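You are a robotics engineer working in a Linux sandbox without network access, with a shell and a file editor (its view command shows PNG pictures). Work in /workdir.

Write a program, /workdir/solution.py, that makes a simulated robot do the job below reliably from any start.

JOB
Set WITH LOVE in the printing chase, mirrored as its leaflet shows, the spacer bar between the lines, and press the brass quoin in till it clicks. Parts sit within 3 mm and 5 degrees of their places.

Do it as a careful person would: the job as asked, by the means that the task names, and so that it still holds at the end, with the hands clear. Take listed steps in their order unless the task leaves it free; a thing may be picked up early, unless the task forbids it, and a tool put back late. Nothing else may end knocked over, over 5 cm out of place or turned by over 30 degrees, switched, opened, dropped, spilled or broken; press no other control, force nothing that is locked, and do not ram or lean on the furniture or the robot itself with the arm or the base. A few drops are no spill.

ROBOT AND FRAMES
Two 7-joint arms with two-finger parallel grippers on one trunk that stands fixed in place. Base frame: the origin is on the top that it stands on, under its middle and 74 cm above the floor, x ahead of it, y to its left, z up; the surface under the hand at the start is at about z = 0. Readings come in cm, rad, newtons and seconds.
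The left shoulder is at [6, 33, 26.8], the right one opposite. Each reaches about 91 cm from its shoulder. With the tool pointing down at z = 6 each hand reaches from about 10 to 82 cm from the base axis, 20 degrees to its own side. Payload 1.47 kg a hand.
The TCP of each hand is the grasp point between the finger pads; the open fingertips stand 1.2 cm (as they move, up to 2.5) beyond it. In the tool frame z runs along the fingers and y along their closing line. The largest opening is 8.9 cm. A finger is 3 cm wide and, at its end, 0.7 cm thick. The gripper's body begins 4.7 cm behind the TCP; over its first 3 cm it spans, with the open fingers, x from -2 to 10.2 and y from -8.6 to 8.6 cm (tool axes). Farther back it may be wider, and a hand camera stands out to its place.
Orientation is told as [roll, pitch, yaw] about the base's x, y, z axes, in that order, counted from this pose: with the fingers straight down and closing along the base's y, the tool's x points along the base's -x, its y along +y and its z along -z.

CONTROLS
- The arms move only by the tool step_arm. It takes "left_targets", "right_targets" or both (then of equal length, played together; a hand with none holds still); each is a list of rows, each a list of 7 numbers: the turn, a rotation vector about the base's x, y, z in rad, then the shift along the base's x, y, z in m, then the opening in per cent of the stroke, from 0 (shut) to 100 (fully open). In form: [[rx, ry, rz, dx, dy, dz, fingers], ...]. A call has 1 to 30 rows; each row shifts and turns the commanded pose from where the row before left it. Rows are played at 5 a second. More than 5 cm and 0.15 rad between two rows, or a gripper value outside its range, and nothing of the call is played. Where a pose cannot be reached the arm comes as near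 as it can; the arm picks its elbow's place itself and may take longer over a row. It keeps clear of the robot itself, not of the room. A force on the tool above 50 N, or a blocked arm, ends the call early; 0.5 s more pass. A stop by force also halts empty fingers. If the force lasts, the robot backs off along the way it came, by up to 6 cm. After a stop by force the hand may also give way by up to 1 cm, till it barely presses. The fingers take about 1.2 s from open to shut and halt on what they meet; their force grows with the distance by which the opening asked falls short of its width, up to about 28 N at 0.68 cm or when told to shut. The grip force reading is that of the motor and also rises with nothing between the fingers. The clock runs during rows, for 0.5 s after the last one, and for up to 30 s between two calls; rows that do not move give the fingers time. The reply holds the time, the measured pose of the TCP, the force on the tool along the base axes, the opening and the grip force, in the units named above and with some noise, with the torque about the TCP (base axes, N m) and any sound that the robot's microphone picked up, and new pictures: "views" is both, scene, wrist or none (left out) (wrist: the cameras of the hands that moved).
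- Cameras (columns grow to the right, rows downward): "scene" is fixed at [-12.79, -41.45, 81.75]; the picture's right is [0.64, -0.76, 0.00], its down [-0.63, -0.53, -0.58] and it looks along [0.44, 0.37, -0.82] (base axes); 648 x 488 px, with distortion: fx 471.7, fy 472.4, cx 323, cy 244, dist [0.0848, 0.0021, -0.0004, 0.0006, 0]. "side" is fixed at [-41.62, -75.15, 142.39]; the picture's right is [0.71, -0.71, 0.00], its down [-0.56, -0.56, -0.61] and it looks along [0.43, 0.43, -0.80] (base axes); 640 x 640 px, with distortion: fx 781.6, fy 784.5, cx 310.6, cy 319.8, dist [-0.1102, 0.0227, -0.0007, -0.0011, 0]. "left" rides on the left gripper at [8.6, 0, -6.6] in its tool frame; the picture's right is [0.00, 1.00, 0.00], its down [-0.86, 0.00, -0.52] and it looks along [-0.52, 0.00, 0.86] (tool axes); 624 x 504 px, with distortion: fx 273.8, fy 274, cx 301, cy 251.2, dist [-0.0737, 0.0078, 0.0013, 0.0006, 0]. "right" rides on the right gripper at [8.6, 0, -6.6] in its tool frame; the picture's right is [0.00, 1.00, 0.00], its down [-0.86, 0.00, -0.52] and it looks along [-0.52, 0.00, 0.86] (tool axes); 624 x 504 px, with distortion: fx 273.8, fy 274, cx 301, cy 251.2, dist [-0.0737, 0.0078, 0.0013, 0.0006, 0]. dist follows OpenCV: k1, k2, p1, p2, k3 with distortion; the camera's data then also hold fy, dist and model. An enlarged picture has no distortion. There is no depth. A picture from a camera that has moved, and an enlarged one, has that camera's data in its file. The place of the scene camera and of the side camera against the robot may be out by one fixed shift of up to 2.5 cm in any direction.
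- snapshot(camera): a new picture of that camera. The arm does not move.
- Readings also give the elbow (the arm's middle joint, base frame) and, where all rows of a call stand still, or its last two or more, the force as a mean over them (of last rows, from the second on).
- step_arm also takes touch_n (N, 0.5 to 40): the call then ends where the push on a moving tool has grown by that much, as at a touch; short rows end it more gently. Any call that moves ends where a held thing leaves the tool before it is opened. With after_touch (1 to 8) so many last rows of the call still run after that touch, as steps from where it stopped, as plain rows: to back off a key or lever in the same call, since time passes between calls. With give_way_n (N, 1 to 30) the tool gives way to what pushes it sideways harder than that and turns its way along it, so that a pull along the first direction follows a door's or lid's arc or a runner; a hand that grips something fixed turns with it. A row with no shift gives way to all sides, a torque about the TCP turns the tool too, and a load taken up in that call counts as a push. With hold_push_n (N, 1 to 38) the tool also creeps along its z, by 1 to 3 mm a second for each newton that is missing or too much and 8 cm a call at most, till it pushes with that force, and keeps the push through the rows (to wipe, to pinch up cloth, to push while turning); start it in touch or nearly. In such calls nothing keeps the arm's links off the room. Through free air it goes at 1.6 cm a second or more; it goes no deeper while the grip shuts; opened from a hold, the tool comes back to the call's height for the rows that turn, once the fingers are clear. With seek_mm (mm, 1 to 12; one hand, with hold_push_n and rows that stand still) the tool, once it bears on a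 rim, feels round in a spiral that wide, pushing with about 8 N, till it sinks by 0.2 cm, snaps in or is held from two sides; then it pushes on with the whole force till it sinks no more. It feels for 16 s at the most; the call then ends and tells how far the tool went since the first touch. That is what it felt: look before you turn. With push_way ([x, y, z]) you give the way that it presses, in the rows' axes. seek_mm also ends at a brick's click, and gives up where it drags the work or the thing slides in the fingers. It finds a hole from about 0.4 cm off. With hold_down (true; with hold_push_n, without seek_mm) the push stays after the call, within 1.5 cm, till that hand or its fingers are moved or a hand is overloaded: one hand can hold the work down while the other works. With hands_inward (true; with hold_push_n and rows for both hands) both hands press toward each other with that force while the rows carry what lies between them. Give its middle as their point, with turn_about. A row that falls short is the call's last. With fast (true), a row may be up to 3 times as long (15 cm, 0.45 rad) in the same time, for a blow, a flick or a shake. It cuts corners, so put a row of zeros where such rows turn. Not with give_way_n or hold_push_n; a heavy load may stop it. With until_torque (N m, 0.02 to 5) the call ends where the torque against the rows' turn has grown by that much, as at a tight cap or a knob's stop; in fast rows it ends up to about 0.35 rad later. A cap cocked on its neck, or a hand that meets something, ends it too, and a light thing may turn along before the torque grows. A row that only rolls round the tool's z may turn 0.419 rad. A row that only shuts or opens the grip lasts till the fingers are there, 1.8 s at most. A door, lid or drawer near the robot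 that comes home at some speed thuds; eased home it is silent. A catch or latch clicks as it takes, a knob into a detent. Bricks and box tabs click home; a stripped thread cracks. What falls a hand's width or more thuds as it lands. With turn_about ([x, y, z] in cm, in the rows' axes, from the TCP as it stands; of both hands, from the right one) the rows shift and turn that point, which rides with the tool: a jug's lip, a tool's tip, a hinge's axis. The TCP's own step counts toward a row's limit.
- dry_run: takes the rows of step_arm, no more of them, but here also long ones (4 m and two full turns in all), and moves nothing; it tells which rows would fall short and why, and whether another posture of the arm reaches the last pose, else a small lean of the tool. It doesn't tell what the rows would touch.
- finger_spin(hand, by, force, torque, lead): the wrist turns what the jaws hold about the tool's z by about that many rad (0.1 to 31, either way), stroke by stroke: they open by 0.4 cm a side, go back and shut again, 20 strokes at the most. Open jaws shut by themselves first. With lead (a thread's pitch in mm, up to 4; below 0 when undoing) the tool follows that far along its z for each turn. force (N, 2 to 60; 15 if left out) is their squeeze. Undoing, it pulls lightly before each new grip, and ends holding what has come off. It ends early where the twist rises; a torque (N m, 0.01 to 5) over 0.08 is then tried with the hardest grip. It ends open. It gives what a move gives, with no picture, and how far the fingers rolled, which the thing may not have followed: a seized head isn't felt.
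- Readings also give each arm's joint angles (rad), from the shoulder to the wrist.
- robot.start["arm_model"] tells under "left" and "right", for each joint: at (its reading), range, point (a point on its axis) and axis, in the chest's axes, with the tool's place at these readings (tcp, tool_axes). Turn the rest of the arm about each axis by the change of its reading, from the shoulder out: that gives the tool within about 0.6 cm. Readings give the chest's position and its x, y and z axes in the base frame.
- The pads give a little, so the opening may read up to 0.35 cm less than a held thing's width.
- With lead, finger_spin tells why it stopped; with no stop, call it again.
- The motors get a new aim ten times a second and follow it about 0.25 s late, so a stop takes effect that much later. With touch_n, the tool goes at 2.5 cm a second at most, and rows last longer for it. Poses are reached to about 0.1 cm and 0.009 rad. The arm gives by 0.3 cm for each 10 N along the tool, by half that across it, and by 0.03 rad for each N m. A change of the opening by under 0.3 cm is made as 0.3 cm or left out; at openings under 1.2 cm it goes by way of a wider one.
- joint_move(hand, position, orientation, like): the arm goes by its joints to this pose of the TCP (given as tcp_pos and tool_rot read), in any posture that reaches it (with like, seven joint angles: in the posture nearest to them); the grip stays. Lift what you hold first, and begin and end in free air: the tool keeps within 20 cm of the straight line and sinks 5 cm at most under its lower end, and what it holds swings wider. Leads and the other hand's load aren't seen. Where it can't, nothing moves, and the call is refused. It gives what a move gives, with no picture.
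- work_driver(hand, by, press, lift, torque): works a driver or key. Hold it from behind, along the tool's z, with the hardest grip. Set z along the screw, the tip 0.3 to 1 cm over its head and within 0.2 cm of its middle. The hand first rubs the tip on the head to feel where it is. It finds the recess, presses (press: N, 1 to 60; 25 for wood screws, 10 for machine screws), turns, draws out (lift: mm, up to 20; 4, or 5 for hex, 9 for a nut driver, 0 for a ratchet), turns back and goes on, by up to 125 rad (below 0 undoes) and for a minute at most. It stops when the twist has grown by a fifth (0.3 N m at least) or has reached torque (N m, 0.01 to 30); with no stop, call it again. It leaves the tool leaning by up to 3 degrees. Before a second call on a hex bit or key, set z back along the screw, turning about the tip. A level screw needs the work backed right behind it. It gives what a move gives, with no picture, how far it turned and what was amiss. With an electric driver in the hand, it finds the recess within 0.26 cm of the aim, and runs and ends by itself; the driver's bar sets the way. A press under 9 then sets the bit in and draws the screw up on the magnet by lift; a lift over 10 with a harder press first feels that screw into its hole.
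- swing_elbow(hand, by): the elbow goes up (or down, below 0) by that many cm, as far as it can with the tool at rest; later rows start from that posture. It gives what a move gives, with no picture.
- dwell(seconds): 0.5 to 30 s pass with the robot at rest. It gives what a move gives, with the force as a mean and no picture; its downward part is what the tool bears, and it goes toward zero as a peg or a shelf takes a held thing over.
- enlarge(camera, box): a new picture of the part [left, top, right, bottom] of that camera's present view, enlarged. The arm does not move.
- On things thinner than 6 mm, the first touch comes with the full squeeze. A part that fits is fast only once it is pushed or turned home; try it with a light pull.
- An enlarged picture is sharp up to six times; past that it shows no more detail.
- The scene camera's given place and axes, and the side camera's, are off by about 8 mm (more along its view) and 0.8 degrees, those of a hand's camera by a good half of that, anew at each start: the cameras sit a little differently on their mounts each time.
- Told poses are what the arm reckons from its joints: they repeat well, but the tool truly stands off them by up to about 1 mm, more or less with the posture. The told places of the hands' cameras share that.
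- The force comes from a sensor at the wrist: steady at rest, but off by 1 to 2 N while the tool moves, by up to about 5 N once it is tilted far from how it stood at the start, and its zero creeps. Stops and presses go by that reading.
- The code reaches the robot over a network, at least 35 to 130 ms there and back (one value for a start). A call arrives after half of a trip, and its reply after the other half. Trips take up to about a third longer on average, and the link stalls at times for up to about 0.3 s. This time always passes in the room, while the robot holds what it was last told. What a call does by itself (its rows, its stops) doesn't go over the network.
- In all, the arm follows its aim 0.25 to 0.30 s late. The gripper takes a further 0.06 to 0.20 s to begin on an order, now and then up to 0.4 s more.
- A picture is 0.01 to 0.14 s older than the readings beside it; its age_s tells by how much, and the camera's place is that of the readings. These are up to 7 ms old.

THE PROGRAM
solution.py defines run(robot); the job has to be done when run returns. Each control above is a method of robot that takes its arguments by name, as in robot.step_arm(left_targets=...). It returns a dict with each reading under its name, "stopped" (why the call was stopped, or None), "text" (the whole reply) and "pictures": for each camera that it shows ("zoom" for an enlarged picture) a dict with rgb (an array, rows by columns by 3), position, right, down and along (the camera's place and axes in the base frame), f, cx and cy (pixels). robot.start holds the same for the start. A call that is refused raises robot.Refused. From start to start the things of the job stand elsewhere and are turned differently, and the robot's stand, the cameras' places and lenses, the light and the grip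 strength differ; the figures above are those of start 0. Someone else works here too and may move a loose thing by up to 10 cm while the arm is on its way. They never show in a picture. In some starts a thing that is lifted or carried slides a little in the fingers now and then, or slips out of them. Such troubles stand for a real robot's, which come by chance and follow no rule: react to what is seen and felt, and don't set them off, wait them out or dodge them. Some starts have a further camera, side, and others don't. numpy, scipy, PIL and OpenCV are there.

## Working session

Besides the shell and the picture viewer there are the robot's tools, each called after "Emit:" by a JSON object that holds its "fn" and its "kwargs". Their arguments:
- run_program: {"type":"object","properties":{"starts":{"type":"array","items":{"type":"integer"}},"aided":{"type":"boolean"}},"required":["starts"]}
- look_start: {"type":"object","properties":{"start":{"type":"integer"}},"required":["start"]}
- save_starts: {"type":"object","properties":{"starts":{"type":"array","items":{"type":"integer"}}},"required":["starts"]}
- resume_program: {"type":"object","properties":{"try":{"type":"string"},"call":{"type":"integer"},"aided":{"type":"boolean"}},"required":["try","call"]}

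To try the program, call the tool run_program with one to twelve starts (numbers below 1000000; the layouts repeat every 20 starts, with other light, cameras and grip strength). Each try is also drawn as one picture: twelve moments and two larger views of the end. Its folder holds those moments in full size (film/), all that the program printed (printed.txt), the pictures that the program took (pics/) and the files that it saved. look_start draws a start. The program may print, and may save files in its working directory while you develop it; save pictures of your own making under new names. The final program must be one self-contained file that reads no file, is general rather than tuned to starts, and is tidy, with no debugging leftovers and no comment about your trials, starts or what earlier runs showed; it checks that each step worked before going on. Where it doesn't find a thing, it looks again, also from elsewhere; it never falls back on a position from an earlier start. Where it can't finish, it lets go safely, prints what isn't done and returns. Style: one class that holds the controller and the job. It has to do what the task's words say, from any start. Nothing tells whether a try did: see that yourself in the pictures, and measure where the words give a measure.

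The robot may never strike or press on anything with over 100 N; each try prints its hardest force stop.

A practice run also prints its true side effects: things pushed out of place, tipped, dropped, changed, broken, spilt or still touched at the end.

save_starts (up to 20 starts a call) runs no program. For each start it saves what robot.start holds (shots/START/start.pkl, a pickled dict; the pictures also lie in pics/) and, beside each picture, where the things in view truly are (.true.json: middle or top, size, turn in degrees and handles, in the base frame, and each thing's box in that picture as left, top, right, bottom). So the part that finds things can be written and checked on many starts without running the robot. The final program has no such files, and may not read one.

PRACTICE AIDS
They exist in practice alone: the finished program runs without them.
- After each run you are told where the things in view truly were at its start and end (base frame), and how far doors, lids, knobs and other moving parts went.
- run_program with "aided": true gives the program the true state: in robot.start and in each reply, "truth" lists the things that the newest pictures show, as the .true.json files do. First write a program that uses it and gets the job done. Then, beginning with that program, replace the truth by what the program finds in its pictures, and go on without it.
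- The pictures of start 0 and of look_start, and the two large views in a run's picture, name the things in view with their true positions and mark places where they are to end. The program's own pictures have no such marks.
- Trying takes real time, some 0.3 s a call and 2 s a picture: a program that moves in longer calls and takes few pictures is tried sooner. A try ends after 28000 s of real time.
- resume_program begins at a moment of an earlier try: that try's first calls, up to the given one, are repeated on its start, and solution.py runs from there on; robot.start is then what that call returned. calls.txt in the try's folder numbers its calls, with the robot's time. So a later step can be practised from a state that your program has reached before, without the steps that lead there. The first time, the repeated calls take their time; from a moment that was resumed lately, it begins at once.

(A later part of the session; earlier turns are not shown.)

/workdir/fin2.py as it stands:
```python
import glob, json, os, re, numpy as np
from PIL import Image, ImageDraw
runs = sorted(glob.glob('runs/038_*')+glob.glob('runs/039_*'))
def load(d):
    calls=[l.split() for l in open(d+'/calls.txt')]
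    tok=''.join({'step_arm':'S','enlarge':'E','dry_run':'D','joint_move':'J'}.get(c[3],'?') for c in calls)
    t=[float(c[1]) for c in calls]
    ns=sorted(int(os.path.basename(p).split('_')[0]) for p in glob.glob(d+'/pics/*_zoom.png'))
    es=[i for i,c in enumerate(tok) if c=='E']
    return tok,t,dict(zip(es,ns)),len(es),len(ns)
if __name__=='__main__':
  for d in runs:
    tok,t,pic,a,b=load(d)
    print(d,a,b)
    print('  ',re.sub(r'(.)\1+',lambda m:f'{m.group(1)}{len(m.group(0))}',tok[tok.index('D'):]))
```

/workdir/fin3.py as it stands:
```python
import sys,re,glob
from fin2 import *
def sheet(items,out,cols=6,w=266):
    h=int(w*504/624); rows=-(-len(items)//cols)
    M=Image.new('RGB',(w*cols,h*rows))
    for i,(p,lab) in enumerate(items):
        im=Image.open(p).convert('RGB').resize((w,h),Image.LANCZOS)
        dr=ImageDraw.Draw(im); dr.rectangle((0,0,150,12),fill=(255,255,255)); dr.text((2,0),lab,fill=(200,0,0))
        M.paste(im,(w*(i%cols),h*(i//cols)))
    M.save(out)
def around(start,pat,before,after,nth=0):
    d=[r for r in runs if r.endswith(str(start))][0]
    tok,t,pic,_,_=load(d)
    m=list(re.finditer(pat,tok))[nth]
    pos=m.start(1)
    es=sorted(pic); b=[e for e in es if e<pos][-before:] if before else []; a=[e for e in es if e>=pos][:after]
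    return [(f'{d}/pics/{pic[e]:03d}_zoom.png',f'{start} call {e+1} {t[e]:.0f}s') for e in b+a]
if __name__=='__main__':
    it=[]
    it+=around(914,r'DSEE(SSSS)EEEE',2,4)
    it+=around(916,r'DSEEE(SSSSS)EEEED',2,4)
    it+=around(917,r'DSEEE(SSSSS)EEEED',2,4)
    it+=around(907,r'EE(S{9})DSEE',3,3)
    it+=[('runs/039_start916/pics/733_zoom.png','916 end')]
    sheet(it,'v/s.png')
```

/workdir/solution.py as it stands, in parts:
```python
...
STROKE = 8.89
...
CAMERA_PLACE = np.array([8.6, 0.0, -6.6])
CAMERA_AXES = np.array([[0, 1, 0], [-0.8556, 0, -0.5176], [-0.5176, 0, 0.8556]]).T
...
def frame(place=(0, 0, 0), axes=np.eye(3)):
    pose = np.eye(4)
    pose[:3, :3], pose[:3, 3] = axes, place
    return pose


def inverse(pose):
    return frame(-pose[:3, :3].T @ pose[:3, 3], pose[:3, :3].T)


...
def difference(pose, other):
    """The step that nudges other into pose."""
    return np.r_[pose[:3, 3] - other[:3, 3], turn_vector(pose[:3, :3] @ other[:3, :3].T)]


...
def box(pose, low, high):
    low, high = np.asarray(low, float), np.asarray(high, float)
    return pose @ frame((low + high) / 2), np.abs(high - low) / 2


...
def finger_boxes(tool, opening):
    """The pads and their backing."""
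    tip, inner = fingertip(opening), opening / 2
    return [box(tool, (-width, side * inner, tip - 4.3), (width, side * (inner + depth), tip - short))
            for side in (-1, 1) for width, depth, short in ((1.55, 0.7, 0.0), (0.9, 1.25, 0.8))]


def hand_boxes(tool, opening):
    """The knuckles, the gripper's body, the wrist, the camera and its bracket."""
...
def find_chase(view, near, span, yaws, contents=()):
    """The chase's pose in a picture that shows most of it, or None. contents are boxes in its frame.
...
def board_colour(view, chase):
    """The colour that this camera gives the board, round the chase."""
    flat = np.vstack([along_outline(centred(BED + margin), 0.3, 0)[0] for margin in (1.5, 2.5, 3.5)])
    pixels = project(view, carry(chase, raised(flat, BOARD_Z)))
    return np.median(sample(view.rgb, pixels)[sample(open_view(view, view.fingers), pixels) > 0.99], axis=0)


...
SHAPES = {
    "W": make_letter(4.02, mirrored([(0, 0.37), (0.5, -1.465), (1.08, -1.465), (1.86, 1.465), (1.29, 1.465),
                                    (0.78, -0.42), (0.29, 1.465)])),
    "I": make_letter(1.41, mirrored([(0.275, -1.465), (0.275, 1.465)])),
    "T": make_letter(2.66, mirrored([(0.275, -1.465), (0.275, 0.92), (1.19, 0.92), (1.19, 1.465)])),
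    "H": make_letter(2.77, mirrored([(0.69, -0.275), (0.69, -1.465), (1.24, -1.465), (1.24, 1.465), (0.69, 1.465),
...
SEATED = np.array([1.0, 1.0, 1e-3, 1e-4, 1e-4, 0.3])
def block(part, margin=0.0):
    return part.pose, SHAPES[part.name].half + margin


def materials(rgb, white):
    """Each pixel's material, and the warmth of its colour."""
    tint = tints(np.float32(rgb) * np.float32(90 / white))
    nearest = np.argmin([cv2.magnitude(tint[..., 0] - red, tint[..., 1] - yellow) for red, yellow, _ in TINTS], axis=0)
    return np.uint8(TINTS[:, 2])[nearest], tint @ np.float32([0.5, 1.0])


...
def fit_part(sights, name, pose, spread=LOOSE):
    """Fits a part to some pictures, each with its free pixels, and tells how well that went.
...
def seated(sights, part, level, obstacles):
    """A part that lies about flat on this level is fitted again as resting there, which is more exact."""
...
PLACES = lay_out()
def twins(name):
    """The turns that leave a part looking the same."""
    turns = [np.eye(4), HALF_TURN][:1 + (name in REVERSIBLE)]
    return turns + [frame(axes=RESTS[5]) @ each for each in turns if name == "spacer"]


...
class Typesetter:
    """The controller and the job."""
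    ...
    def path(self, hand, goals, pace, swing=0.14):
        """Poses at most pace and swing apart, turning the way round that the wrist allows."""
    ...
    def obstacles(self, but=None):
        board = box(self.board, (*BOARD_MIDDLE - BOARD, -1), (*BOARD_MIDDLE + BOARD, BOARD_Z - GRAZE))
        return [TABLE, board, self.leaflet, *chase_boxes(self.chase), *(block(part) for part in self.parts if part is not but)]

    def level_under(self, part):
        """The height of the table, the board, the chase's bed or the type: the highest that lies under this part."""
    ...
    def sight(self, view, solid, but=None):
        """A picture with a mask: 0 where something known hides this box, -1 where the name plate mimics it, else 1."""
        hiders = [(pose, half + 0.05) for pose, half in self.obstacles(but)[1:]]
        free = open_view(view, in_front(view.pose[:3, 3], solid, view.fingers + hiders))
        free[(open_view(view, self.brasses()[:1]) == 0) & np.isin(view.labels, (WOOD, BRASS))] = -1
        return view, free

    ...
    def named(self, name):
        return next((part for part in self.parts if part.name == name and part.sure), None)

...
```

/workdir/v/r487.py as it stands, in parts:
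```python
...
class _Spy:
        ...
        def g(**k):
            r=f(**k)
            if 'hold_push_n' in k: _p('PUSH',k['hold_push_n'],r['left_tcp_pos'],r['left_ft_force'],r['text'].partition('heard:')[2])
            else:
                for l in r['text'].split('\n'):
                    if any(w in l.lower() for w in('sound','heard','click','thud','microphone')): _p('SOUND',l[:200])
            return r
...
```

```bash
cd /workdir && cat src/b_pictures.py | sed -n 1,330p; cat replay.py | head -60
```

```text
# ---------------------------------------------------------------- pictures

def project(view, points):
    local = carry(inverse(view.pose), points)
    return local[..., :2] / np.maximum(local[..., 2:], 0.3) * view.f + view.centre


def on_level(view, pixels, height):
    """Where the rays through these pixels meet a level plane."""
    flat = (np.asarray(pixels, float) - view.centre) / view.f
    rays = np.concatenate([flat, np.ones_like(flat[..., :1])], axis=-1) @ view.pose[:3, :3].T
    return view.pose[:3, 3] + rays * (height - view.pose[2, 3]) / np.minimum(rays[..., 2:], -1e-3)


def sample(image, pixels):
    """The image's values at these pixels, zero outside it."""
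    where = np.float32(pixels).reshape(len(pixels), -1, 2)
    values = cv2.remap(image, where, None, cv2.INTER_LINEAR)
    return values.reshape(pixels.shape[:-1] + image.shape[2:])


def paint(image, pixels, value):
    cv2.fillPoly(image, [np.int32(np.round(pixels * 8))], value, shift=3)


def open_view(view, boxes):
    """1 where none of these boxes fills the picture, else 0."""
    free = np.ones(view.rgb.shape[:2], np.float32)
    border = np.float32(rectangle(-2, free.shape[1] + 2, -2, free.shape[0] + 2))
    for solid in boxes:
        points = corners(solid)
        depths = carry(inverse(view.pose), points)[:, 2] - 1.5
        cuts = [points[i] + (points[k] - points[i]) * depths[i] / (depths[i] - depths[k])
                for i, k in combinations(range(8), 2) if depths[i] * depths[k] < 0]
        if cuts or depths[0] > 0:
            hull = cv2.convexHull(np.float32(project(view, [*points[depths > 0], *cuts])))
            area, shown = cv2.intersectConvexConvex(hull, border)
            if area > 0:
                paint(free, shown[:, 0], 0)
    return free


def tints(rgb):
    """Redness and yellowness, as log ratios that don't depend on the brightness."""
    logs = np.log(cv2.GaussianBlur(np.float32(rgb), (0, 0), 0.7) + 8)
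    return logs[..., :2] - logs[..., 1:]


def cross_sections(view, image, points, ways, outward, offsets):
    """The image across each edge point, from inside to outside, with the pixels and normals."""
    pixels = project(view, points)
    tangents = unit(project(view, points + 0.01 * ways) - pixels)
    normals = tangents[:, ::-1] * (1, -1)
    normals *= np.where(((project(view, points + 0.01 * outward) - pixels) * normals).sum(1) < 0, -1, 1)[:, None]
    across = pixels[:, None] + offsets[:, None] * normals[:, None]
    return sum(sample(image, across + k * tangents[:, None]) for k in (-1.5, 0, 1.5)) / 3, pixels, normals


def peaks(curves, offsets):
    """Place and height of each curve's top; the height is 0 where the top is at an end."""
    rows, best = np.arange(len(curves)), curves.argmax(1)
    middle = np.clip(best, 1, curves.shape[1] - 2)
    before, top, after = (curves[rows, middle + k] for k in (-1, 0, 1))
    fine = np.clip((after - before) / np.maximum(2 * (2 * top - before - after), 1e-9), -0.5, 0.5)
    return offsets[middle] + fine * (offsets[1] - offsets[0]), np.where(best == middle, top, 0)


def settle(pose, sightings, prior, spread, scatter):
    """Moves a pose till its edge points lie on the edges seen.

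    A sighting is (view, points in the pose's frame, pixels seen, normals). spread tells how far
    the pose may stray from prior, scatter (cm) from where on an edge counts as a wrong one.
    Gives the pose and each point's miss in cm.
    """
    for _ in range(4):
        slopes, misses = [], []
        for view, points, seen, normals in sightings:
            world = carry(pose, points)
            local = carry(inverse(view.pose), world)
            flat = local[:, :2] / local[:, 2:]
            way = np.c_[normals, -(normals * flat).sum(1)] @ view.pose[:3, :3].T
            slopes.append(np.c_[way, np.cross(world - pose[:3, 3], way)])
            misses.append((((seen - view.centre) / view.f - flat) * normals).sum(1) * local[:, 2])
        slopes, misses = np.vstack(slopes), np.concatenate(misses)
        weights = 1 / (1 + (misses / scatter) ** 2) ** 2 / (3 * scatter) ** 2
        hold = np.diag(1 / np.square(spread)) if np.ndim(spread) == 1 else spread
        step = np.linalg.solve(slopes.T @ (slopes * weights[:, None]) + hold,
                               slopes.T @ (weights * misses) + hold @ difference(prior, pose))
        pose = nudged(pose, step)
    return pose, misses - slopes @ step


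# ---------------------------------------------------------------- the chase in a picture

def spot_chase(view, near, span, yaws):
    """The pose within span of a point, and level with it, that looks most like the chase."""
    scale, pad = 5, 12
    ticks = np.arange(-(span + pad) * scale, (span + pad) * scale + 1) / scale
    plan = np.stack([*np.meshgrid(ticks + near[0], ticks + near[1]), np.full((len(ticks),) * 2, RIM_Z + near[2])], -1)
    pixels = project(view, plan)
    light = np.log(cv2.blur(np.float32(view.rgb).mean(2), (3, 3)) + 20)
    tint = tints(view.rgb)
    image = sample(np.dstack([light, tint[..., 1] - 0.5 * tint[..., 0]]), pixels)
    free = sample(open_view(view, view.fingers), pixels) > 0.99
    image[~free] = np.median(image[free], axis=0)
    eye = view.pose[:3, 3] - near

    def drawn(outline, height, yaw):
        points = raised(outline, height) @ turn(yaw * Z).T
        points += (eye - points) * (RIM_Z - height) / (eye[2] - height)
        return np.float32((points[:, :2] + pad) * scale)

    best = (-1.0, None)
    for yaw in yaws:
        pattern = np.zeros((2 * pad * scale + 1,) * 2 + (2,), np.float32)
        rim, well = ([drawn(centred(half), z, yaw) for z in (BED_Z, RIM_Z)] for half in (RIM, WELL))
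        paint(pattern, drawn(centred(BED), BED_Z, yaw), (0.5, 0))
        paint(pattern, cv2.convexHull(np.vstack(rim))[:, 0], (-0.5, 0))
        paint(pattern, cv2.intersectConvexConvex(*well)[1][:, 0], (0.7, 0))
        paint(pattern, drawn(rectangle(*BRASS_STRIP), BED_Z, yaw), (0.3, 0.8))
        paint(pattern, drawn(rectangle(*NAME_PLATE), RIM_Z, yaw), (0.4, 0.7))
        _, score, _, where = cv2.minMaxLoc(cv2.matchTemplate(image, pattern, cv2.TM_CCOEFF_NORMED))
        if score > best[0]:
            best = (score, frame(near + (*(np.array(where) / scale - span), 0), turn(yaw * Z)))
    return best[1]


def chase_edges(eye):
    """The chase's edges that show from a point in its frame, and how the picture changes across them."""
    edges = []
    for name, outline, height in (("well", centred(WELL), RIM_Z), ("rim", centred(RIM), RIM_Z),
                                  ("bed", centred(BED), BED_Z - 0.04), ("plate", rectangle(*NAME_PLATE), RIM_Z + 0.05),
                                  ("strip", rectangle(*BRASS_STRIP), BED_Z + 0.01)):
        flat, ways, outward = along_outline(outline, 0.25, 0.2)
        points = raised(flat, height)
        facing = ((eye - points) * outward).sum(1) / (eye[2] - height)
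        at_rim, at_bed = (np.abs(points + (eye - points) * (z - height) / (eye[2] - height))[:, :2]
                          for z in (RIM_Z, BED_Z))
        change = np.tile({"plate": (0.0, -1.0), "strip": (0.0, -1.0), "bed": (-1.0, 0.0)}.get(name, (1.0, 0.0)),
                         (len(points), 1))
        if name == "well":
            change[facing > 0] *= -1
            shows = (facing > 0) | (facing < -0.2)
        elif name == "rim":
            shows = (facing < 0) & (at_bed < BED - 0.2).all(1)
        elif name == "bed":
            shows = (at_rim > RIM + 0.2).any(1)
        else:
            shows = (at_rim < WELL - 0.15).all(1) | (name == "plate")
        edges.append([item[shows] for item in (points, ways, outward, change)])
    return [np.vstack(items) for items in zip(*edges)]


def fit_chase(view, chase, spread, hidden_by=(), reaches=(0.45, 0.25, 0.12, 0.08)):
    """The chase's pose from its edges in one picture, and the share of them that was found."""
    rgb = np.float32(view.rgb)
    image = np.dstack([rgb.mean(2), rgb[..., :2].mean(2) - rgb[..., 2], open_view(view, view.fingers + list(hidden_by))])
    prior, share = chase, 0.0
    for reach in reaches:
        points, ways, outward, change = chase_edges(carry(inverse(chase), view.pose[:3, 3]))
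        scale = view.f / np.linalg.norm(view.pose[:3, 3] - carry(chase, RIM_Z * Z))
        offsets = np.linspace(-1, 1, 25) * max(reach * scale, 3.0)
        axes = chase[:3, :3].T
        cuts, pixels, normals = cross_sections(view, image, carry(chase, points), ways @ axes, outward @ axes, offsets)
        rise = gaussian_filter1d((cuts[..., :2] * change[:, None]).sum(2), max(1.0, 0.8 / (offsets[1] - offsets[0])),
                                 axis=1, order=1, mode="nearest") / (offsets[1] - offsets[0])
        found, strength = peaks(rise, offsets)
        free = cuts[..., 2].min(1) > 0.99
        good = free & (strength > 2.0)
        if good.sum() < 30:
            return prior, 0.0
        seen = pixels + found[:, None] * normals
        chase, misses = settle(chase, [(view, points[good], seen[good], normals[good])], prior, spread, reach / 2.5)
        share = (np.abs(misses) < 0.05).sum() / free.sum()
    return chase, share


def find_chase(view, near, span, yaws, contents=()):
    """The chase's pose in a picture that shows most of it, or None. contents are boxes in its frame.

    To a camera that is not yet calibrated, the chase may seem to lie too high or too low.
    """
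    for level in (0, -1, 1, -2, 2, -3, 3):
        rough = spot_chase(view, np.array([*near[:2], level]), span, yaws)
        for offset in product((0, -0.6, 0.6), repeat=2):
            start = shifted(rough, [*offset, 0])
            chase, share = fit_chase(view, start, np.repeat([1.0, 0.03], 3), [(start @ pose, half) for pose, half in contents])
            if share > 0.82:
                return chase
    return None


def board_colour(view, chase):
    """The colour that this camera gives the board, round the chase."""
    flat = np.vstack([along_outline(centred(BED + margin), 0.3, 0)[0] for margin in (1.5, 2.5, 3.5)])
    pixels = project(view, carry(chase, raised(flat, BOARD_Z)))
    return np.median(sample(view.rgb, pixels)[sample(open_view(view, view.fingers), pixels) > 0.99], axis=0)


def solve_mount(sights):
    """How a hand camera truly sits on its mount, and where the chase is for that hand.

    A sight is (the camera's told pose, the chase's pose in the camera's frame).
    """
    first = sights[0][0] @ sights[0][1]

    def unpack(values):
        return frame(values[:3], turn(values[3:6])), frame([*values[6:8], 0], turn(values[8] * Z))

    def misses(values):
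        mount, chase = unpack(values)
        each = [difference(told @ mount @ seen, chase) / np.repeat([0.05, 0.003], 3) for told, seen in sights]
        return np.r_[np.ravel(each), values[:3] / 0.5, values[3:6] / 0.01]

    start = np.r_[np.zeros(6), first[:2, 3], heading(first)]
    result = least_squares(misses, start, loss="soft_l1", f_scale=2.0)
    return (*unpack(result.x), np.median(np.abs(result.fun)))


# ---------------------------------------------------------------- the leaflet in two pictures

def matched_points(first, second):
    """The places of the details that two pictures have in common."""
    sift = cv2.SIFT_create(contrastThreshold=0.02)
    (keys, marks), (other_keys, other_marks) = (
        sift.detectAndCompute(cv2.cvtColor(view.rgb, cv2.COLOR_RGB2GRAY), np.uint8(open_view(view, view.fingers)))
        for view in (first, second))
    if min(len(keys), len(other_keys)) < 2:
        return np.zeros((0, 3))
    pairs = [best for best, rival in cv2.BFMatcher().knnMatch(marks, other_marks, 2) if best.distance < 0.8 * rival.distance]
    pixels = np.reshape([(keys[pair.queryIdx].pt, other_keys[pair.trainIdx].pt) for pair in pairs], (-1, 2, 2))
    one, other = (unit(np.c_[(pixels[:, k] - view.centre) / view.f, np.ones(len(pixels))]) @ view.pose[:3, :3].T
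                  for k, view in enumerate((first, second)))
    baseline, normal = second.pose[:3, 3] - first.pose[:3, 3], np.cross(one, other)
    lengths = (np.cross(baseline, other) * normal).sum(1) / np.maximum((normal ** 2).sum(1), 1e-9)
    meet = (np.abs(unit(normal) @ baseline) < 0.25) & (lengths > 15) & (lengths < 70)
    return (first.pose[:3, 3] + lengths[:, None] * one)[meet]


def find_leaflet(first, second):
    """The leaflet's sheet as a box, from the plane that its print lies in; None if there is none."""
    points = matched_points(first, second)
    points = points[points[:, 2] > 2.5]
    if len(points) < 25:
        return None
    trios = points[np.random.default_rng(0).integers(len(points), size=(400, 3))]
    normals = unit(np.cross(trios[:, 1] - trios[:, 0], trios[:, 2] - trios[:, 0]))
    near = np.abs(((points - trios[:, :1]) * normals[:, None]).sum(2)) < 0.3
    points = points[near[np.argmax(near.sum(1) * (np.abs(np.abs(normals[:, 2]) - 0.5) < 0.3))]]
    if len(points) < 25:
        return None
    middle = points.mean(0)
    front = np.linalg.svd(points - middle, full_matrices=False)[2][2]
    front *= np.sign(front[2])
    right = unit(np.cross(Z, front))
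    up = np.cross(front, right)
    sheet = frame(middle - up * middle[2] / up[2], np.c_[right, up, front])
    along = (points - middle) @ right
    slack = max(1.0, LEAFLET[0] - np.ptp(along))
    return box(sheet, (along.min() - slack, 0, -0.4), (along.max() + slack, LEAFLET[1], 0.1))
"""replay.py RUN [n,n,...]: redo recheck / see_held on logged views"""
import sys
exec(open('/workdir/off.py').read())
L,_=load(sys.argv[1]); N=[int(x) for x in sys.argv[2].split(',')] if len(sys.argv)>2 else range(len(L))
def offplace(s,part): return min((difference(inverse(s.chase)@part.pose@t,PLACES[part.name]) for t in twins(part.name)),key=lambda d:np.linalg.norm(d[3:]))*[1,1,1,57,57,57]
_fp=fit_part; FITS=[]
def fit_part(*a):
    f=_fp(*a); FITS.append(f); return f
for n in N:
    v=L[n]; s=state(v); s.look=lambda *a:v; s.tool=lambda h:v.tool; FITS.clear()
    d=lambda:' | '.join('%s sc%.1f m%d sh%.2f'%('ok' if f.found else 'NO',f.score,f.match,f.share) for f in FITS)
    if v.by[0]=='recheck':
        part=min(s.parts,key=lambda p:np.linalg.norm(p.pose[:3,3]-v.point)); s.recheck(v.hand,part)
        print(n,part.name,offplace(s,part) if s.in_chase(part.pose[:3,3]) and part.name in PLACES else part.pose[:3,3],d())
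    if v.by[0]=='see_held':
        s.now={v.hand+'_opening':s.held.width}; g=s.held.grip; s.see_held(v.hand)
        print(n,'held',s.held.name,s.held.grip[:3,3],difference(s.held.grip,g)*[1,1,1,57,57,57],d())
```

```bash
cd /workdir && cat > fin5.py <<'EOF'
import numpy as np, json, re
np.set_printoptions(precision=2, suppress=True, linewidth=200)
exec(open('solution.py').read())
import fin2
from PIL import Image
def getview(d,pic,call,white=None,opening=STROKE):
    p=f'{d}/pics/{pic[call-1]:03d}_zoom'
    j=json.load(open(p+'.json')); rgb=np.array(Image.open(p+'.png').convert('RGB'))
    told=frame(j['position'],Rotation.from_matrix(np.c_[j['right'],j['down'],j['along']]).as_matrix())
    tool=told@inverse(frame(CAMERA_PLACE,CAMERA_AXES))
    v=Record(rgb=rgb,f=j['f'],centre=np.array([j['cx'],j['cy']]),told=told,pose=told,tool=tool,fingers=finger_boxes(tool,opening+0.1)+hand_boxes(tool,opening)[:1])
    if white is not None: v.labels,v.warmth=materials(rgb,white)
    return v
def off(chase,part): return min((difference(inverse(chase)@part.pose@t,PLACES[part.name]) for t in twins(part.name)),key=lambda d:np.linalg.norm(d[3:]))*[1,1,1,57,57,57]
def check(start,cxy,ccall,items):
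    d=[r for r in fin2.runs if r.endswith(str(start))][0]
    tok,t,pic,_,_=fin2.load(d)
    v=getview(d,pic,ccall)
    cont=[(PLACES[n],SHAPES[n].half+0.1) for n in 'WITH']
    chase=find_chase(v,np.array([*cxy,0.]),3,[-np.pi/2],cont)
    white=board_colour(v,chase)
    print(start,ccall,chase[:3,3])
    for name,call in items:
        v=getview(d,pic,call,white)
        s=Typesetter.__new__(Typesetter); s.chase=s.board=chase; s.leaflet=box(frame((90,0,0)),(0,0,0),(1,1,1))
        s.parts=[Record(name=n,pose=chase@PLACES[n],sure=True) for n in 'WITH']; part=s.named(name)
        sights=[s.sight(v,block(part),part)]
        f=fit_part(sights,name,part.pose); g=seated(sights,f,s.level_under(f),s.obstacles(part)); h=fit_part(sights,name,part.pose,SEATED)
        print('  ',name,call,'loose',off(chase,f),f.match,round(f.score,1),'| seated',off(chase,g),g.match,round(g.score,1),'| at place',off(chase,h),h.match,round(h.score,1), 'share %.2f'%f.share)
if __name__=='__main__':
    check(912,(30,3),213,[('T',214),('H',215)])
    check(912,(30,3),221,[('W',222),('I',223),('T',224),('H',225)])
    check(919,(30,-2),208,[('T',209),('H',210)])
    check(919,(30,-2),216,[('W',217),('I',218),('T',219),('H',220)])
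    check(919,(30,-2),295,[('T',296),('H',297)])
    check(919,(30,-2),303,[('W',304),('I',305),('T',306),('H',307)])
EOF
python fin5.py; grep -n "def misplacement" -A12 src/*.py; python - <<'EOF'
import sys; sys.path.insert(0,'/workdir')
import os; os.chdir('/workdir')
from fin3 import *
def it(start,calls):
    d=[r for r in runs if r.endswith(str(start))][0]; tok,t,pic,_,_=load(d)
    return [(f'{d}/pics/{pic[c-1]:03d}_zoom.png',f'{start} call {c}') for c in calls]
sheet(it(912,[214,224,225])+it(919,[209,219,306]),'v/s.png',3,530)
EOF
```

```text
912 213 [30.01  3.38  0.82]
   T 214 loose [  0.39  -0.1    0.07  -1.09 -20.66  -1.01] 103 9.5 | seated [  0.39  -0.1    0.07  -1.09 -20.66  -1.01] 103 9.5 | at place [ 0.01 -0.08 -0.   -0.   -0.    0.1 ] 97 8.5 share 0.73
   H 215 loose [ 0.04 -0.05 -0.02  0.59 -0.13  0.25] 186 18.5 | seated [ 0.03 -0.05  0.    0.24 -0.12  0.07] 187 18.4 | at place [ 0.03 -0.05 -0.    0.    0.   -0.02] 188 18.4 share 1.00
912 221 [29.97  3.17  0.87]
   W 222 loose [ 0.   -0.   -0.02  0.44  0.48  0.17] 202 13.9 | seated [ 0.   -0.    0.01  0.17 -0.04  0.1 ] 207 13.8 | at place [ 0.   -0.   -0.   -0.   -0.    0.12] 209 13.8 share 0.87
   I 223 loose [ 0.   -0.01 -0.12  1.23  1.99  0.4 ] 75 4.8 | seated [ 0.01 -0.03  0.01  0.17 -0.04  0.26] 72 5.2 | at place [ 0.01 -0.03 -0.   -0.   -0.    0.23] 68 5.2 share 0.75
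   T 224 loose [ 0.03 -0.03 -0.09  0.78  0.37  0.23] 110 10.2 | seated [ 0.02 -0.05  0.01  0.17 -0.04  0.32] 107 10.5 | at place [ 0.02 -0.05 -0.   -0.   -0.    0.31] 104 10.5 share 0.97
   H 225 loose [-0.    0.   -0.13  0.99  1.6   0.26] 180 12.0 | seated [ 0.03 -0.03  0.01  0.17 -0.04  0.05] 162 11.7 | at place [ 0.03 -0.03 -0.   -0.   -0.    0.06] 160 11.7 share 1.00
919 208 [30.12 -1.88  0.67]
   T 209 loose [  0.37  -0.08   0.1   -1.29 -19.84  -1.16] 106 8.9 | seated [  0.37  -0.08   0.1   -1.29 -19.84  -1.16] 106 8.9 | at place [ 0.04 -0.05  0.   -0.   -0.    0.02] 96 8.5 share 0.72
   H 210 loose [ 0.05  0.02 -0.03  0.47 -0.1   0.41] 185 17.6 | seated [ 0.04  0.01 -0.01  0.08 -0.29  0.24] 187 17.7 | at place [ 0.03  0.01  0.   -0.   -0.    0.2 ] 187 17.7 share 1.00
919 216 [30.17 -2.09  0.71]
   W 217 loose [ 0.01  0.04 -0.06  2.12  0.2   0.37] 205 13.7 | seated [-0.01  0.    0.03  0.27 -0.29  0.04] 208 13.4 | at place [-0.    0.    0.   -0.   -0.    0.05] 210 13.4 share 0.86
   I 218 loose [ 0.    0.01  0.1   2.56 -1.08  0.41] 75 4.9 | seated [ 0.    0.01  0.02  0.27 -0.29  0.06] 67 5.1 | at place [ 0.    0.01  0.    0.    0.   -0.01] 67 5.1 share 0.77
   T 219 loose [ 0.02 -0.01 -0.06  1.69  0.02  0.1 ] 102 10.1 | seated [ 0.02 -0.04  0.01  0.27 -0.29  0.2 ] 98 10.1 | at place [ 0.02 -0.04 -0.   -0.   -0.    0.17] 95 10.2 share 0.96
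   H 220 loose [-0.01  0.04 -0.1   0.85  0.76  0.31] 172 11.8 | seated [ 0.01  0.02 -0.01  0.27 -0.29  0.21] 164 11.8 | at place [ 0.01  0.01  0.   -0.   -0.    0.23] 164 11.7 share 1.00
919 295 [30.12 -1.86  0.7 ]
   T 296 loose [  0.38  -0.06   0.08  -1.86 -20.38  -1.44] 101 9.0 | seated [  0.38  -0.06   0.08  -1.86 -20.38  -1.44] 101 9.0 | at place [ 0.03 -0.03  0.   -0.    0.    0.02] 94 8.3 share 0.73
   H 297 loose [ 0.05 -0.01 -0.02  0.39 -0.06  0.43] 182 17.7 | seated [ 0.05 -0.02 -0.02 -0.03 -0.26  0.25] 187 17.9 | at place [ 0.04 -0.02  0.   -0.    0.    0.25] 182 17.7 share 1.00
919 303 [30.2  -2.09  0.7 ]
   W 304 loose [ 0.02  0.03 -0.07  2.17  0.09  0.33] 210 13.6 | seated [-0.01 -0.01  0.03  0.23 -0.27  0.06] 198 13.2 | at place [ 0.   -0.01 -0.   -0.   -0.    0.07] 199 13.3 share 0.87
   I 305 loose [-0.01 -0.01  0.07  1.15 -0.24  0.19] 66 5.0 | seated [ 0.    0.    0.02  0.23 -0.27  0.08] 65 5.0 | at place [ 0.    0.    0.   -0.   -0.    0.02] 64 5.0 share 0.76
   T 306 loose [ 0.03  0.   -0.08  1.57 -0.27  0.07] 110 9.8 | seated [ 0.02 -0.03  0.01  0.23 -0.27  0.15] 98 10.0 | at place [ 0.01 -0.03 -0.   -0.   -0.    0.13] 97 9.9 share 0.97
   H 307 loose [-0.03  0.01 -0.09  1.18  1.85  0.37] 180 11.4 | seated [ 0.01 -0.02 -0.01  0.23 -0.27  0.24] 167 11.6 | at place [ 0.01 -0.02 -0.   -0.   -0.    0.26] 168 11.7 share 1.00
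src/d_grips.py:39:def misplacement(name, pose):
src/d_grips.py-40-    """How far (cm, rad) a pose in the chase's frame is off the part's place."""
src/d_grips.py-41-    steps = [difference(pose @ twin, PLACES[name]) for twin in twins(name)]
src/d_grips.py-42-    step = min(steps, key=lambda step: np.linalg.norm(step[3:]))
src/d_grips.py-43-    return np.linalg.norm(step[:3]), np.linalg.norm(step[3:])
src/d_grips.py-44-
src/d_grips.py-45-
src/d_grips.py-46-def way_in(name, in_slot):
src/d_grips.py-47-    """The shift from its place at which a part starts down, and each leg's axis and end.
src/d_grips.py-48-
src/d_grips.py-49-    Parts come down clear of their neighbours and slide up to them. To get into a narrow slot, a part
src/d_grips.py-50-    feels for the top of the wall on one side of it and then for the taller parts on the other side.
src/d_grips.py-51-    The spacer stops short by the room for a finger and is pushed up afterward.
```

View /workdir/v/s.png

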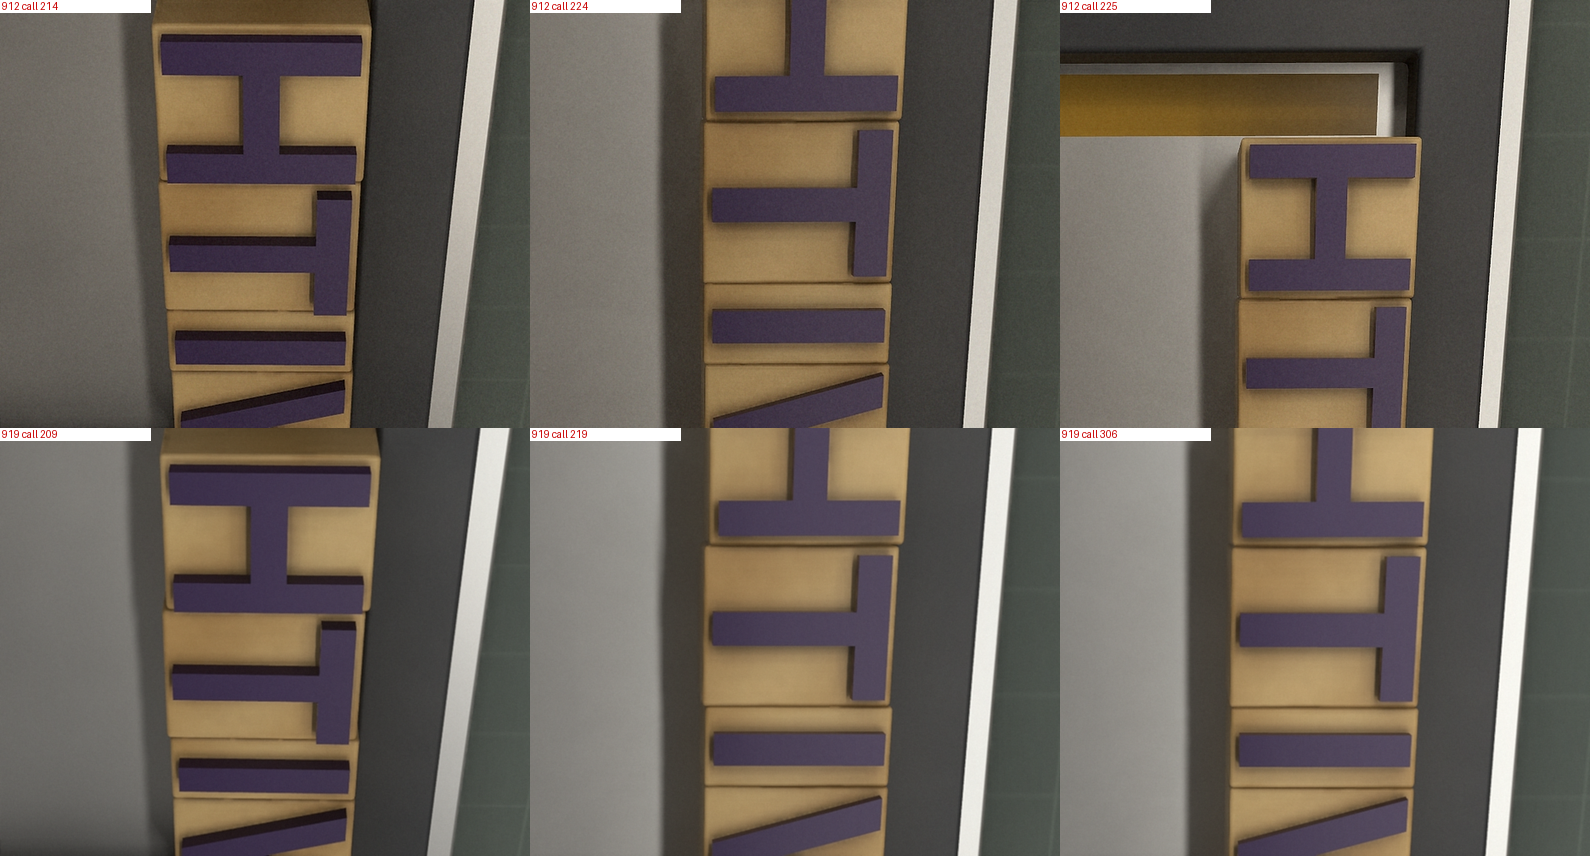

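```bash
cd /workdir && cat off.py; cat build.sh; ls runs | tail -50 | tr '\n' ' '; nproc; ls runs/034_start*/ | head -12
```

```text
import glob,pickle,json,show,os
src=''.join(open(f).read() for f in sorted(glob.glob('/workdir/src/*.py')))
exec(compile(src,'main','exec'))
np.set_printoptions(suppress=True,precision=3,linewidth=170)
def mkview(p,mount=np.eye(4),opening=8.88):
    told=frame(p['position'],Rotation.from_matrix(np.array([p['right'],p['down'],p['along']]).T).as_matrix())
    tool=told@inverse(frame(CAMERA_PLACE,CAMERA_AXES))
    return Record(rgb=p['rgb'],told=told,pose=told@mount,f=p['f'],centre=np.array([p['cx'],p['cy']]),fingers=finger_boxes(tool,opening),tool=tool)
def load(run):
    L,tr=pickle.load(open(f'/workdir/runs/{run}/log.pkl','rb'))
    out=[]
    for n,d in enumerate(L):
        d=dict(d); d['rgb']=cv2.imdecode(d.pop('jpg'),1); d['n']=n; out.append(Record(**d))
    return out,tr
RUNS=[os.path.basename(os.path.dirname(f)) for f in sorted(glob.glob('/workdir/runs/00[67]*/log.pkl'))]
def draw(v,name,pose,im=None,c=(0,255,0)):
    im=v.rgb.copy() if im is None else im
    pts,_,_,k=part_edges(SHAPES[name],carry(inverse(pose),v.pose[:3,3]))
    for p in project(v,carry(pose,pts)): cv2.circle(im,tuple(np.int32(np.round(p))),1,c,-1)
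    return im
def state(v):
    """a Typesetter as it stood when this view was taken"""
    s=Typesetter.__new__(Typesetter); s.parts=[Record(name=n,pose=p,sure=u) for n,p,u in v.parts]
    s.chase,s.board,s.leaflet=v.chase,v.board,v.leaflet; s.doubts=[]; s.last_seen={}; s.placed=set(); s.locked=False; s.held=v.held and Record(**v.held)
    if v.white is not None: v.labels,v.warmth=materials(v.rgb,v.white)
    return s
def shown(L,n):
    """view n with what was believed just after it"""
    v=L[n]; w=L[min(n+1,len(L)-1)]; im=v.rgb.copy()
    for name,p,u in w.parts: draw(v,name,p,im)
    if w.held and v.held: draw(v,w.held['name'],v.tool@inverse(w.held['grip']),im,(0,255,255))
    if v.by[0]=='recheck_chase':
        for p in project(v,carry(w.chase,chase_edges(carry(inverse(w.chase),v.pose[:3,3]))[0])): cv2.circle(im,tuple(np.int32(np.round(p))),1,(255,0,0),-1)
    return im
#!/bin/bash
cd /workdir; cat src/*.py "$@" > solution.py; python3 -m py_compile solution.py
032_start461 032_start463 032_start465 032_start466 032_start472 032_start473 032_start478 033_start600 033_start601 033_start603 033_start605 033_start606 033_start612 033_start613 033_start614 033_start616 033_start618 034_start606 034_start702 034_start704 034_start707 034_start708 034_start709 034_start710 034_start711 034_start715 034_start717 034_start719 034_start726 035_start460 035_start463 035_start473 035_start482 035_start487 035_start488 035_start491 035_start495 036_start482 037_start804 037_start811 038_start900 038_start902 038_start905 038_start907 038_start909 039_start912 039_start914 039_start916 039_start917 039_start919 2
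runs/034_start606/:
calls.txt
film
film.png
log.pkl
pics
printed.txt
solution.py

runs/034_start702/:
calls.txt
film
```

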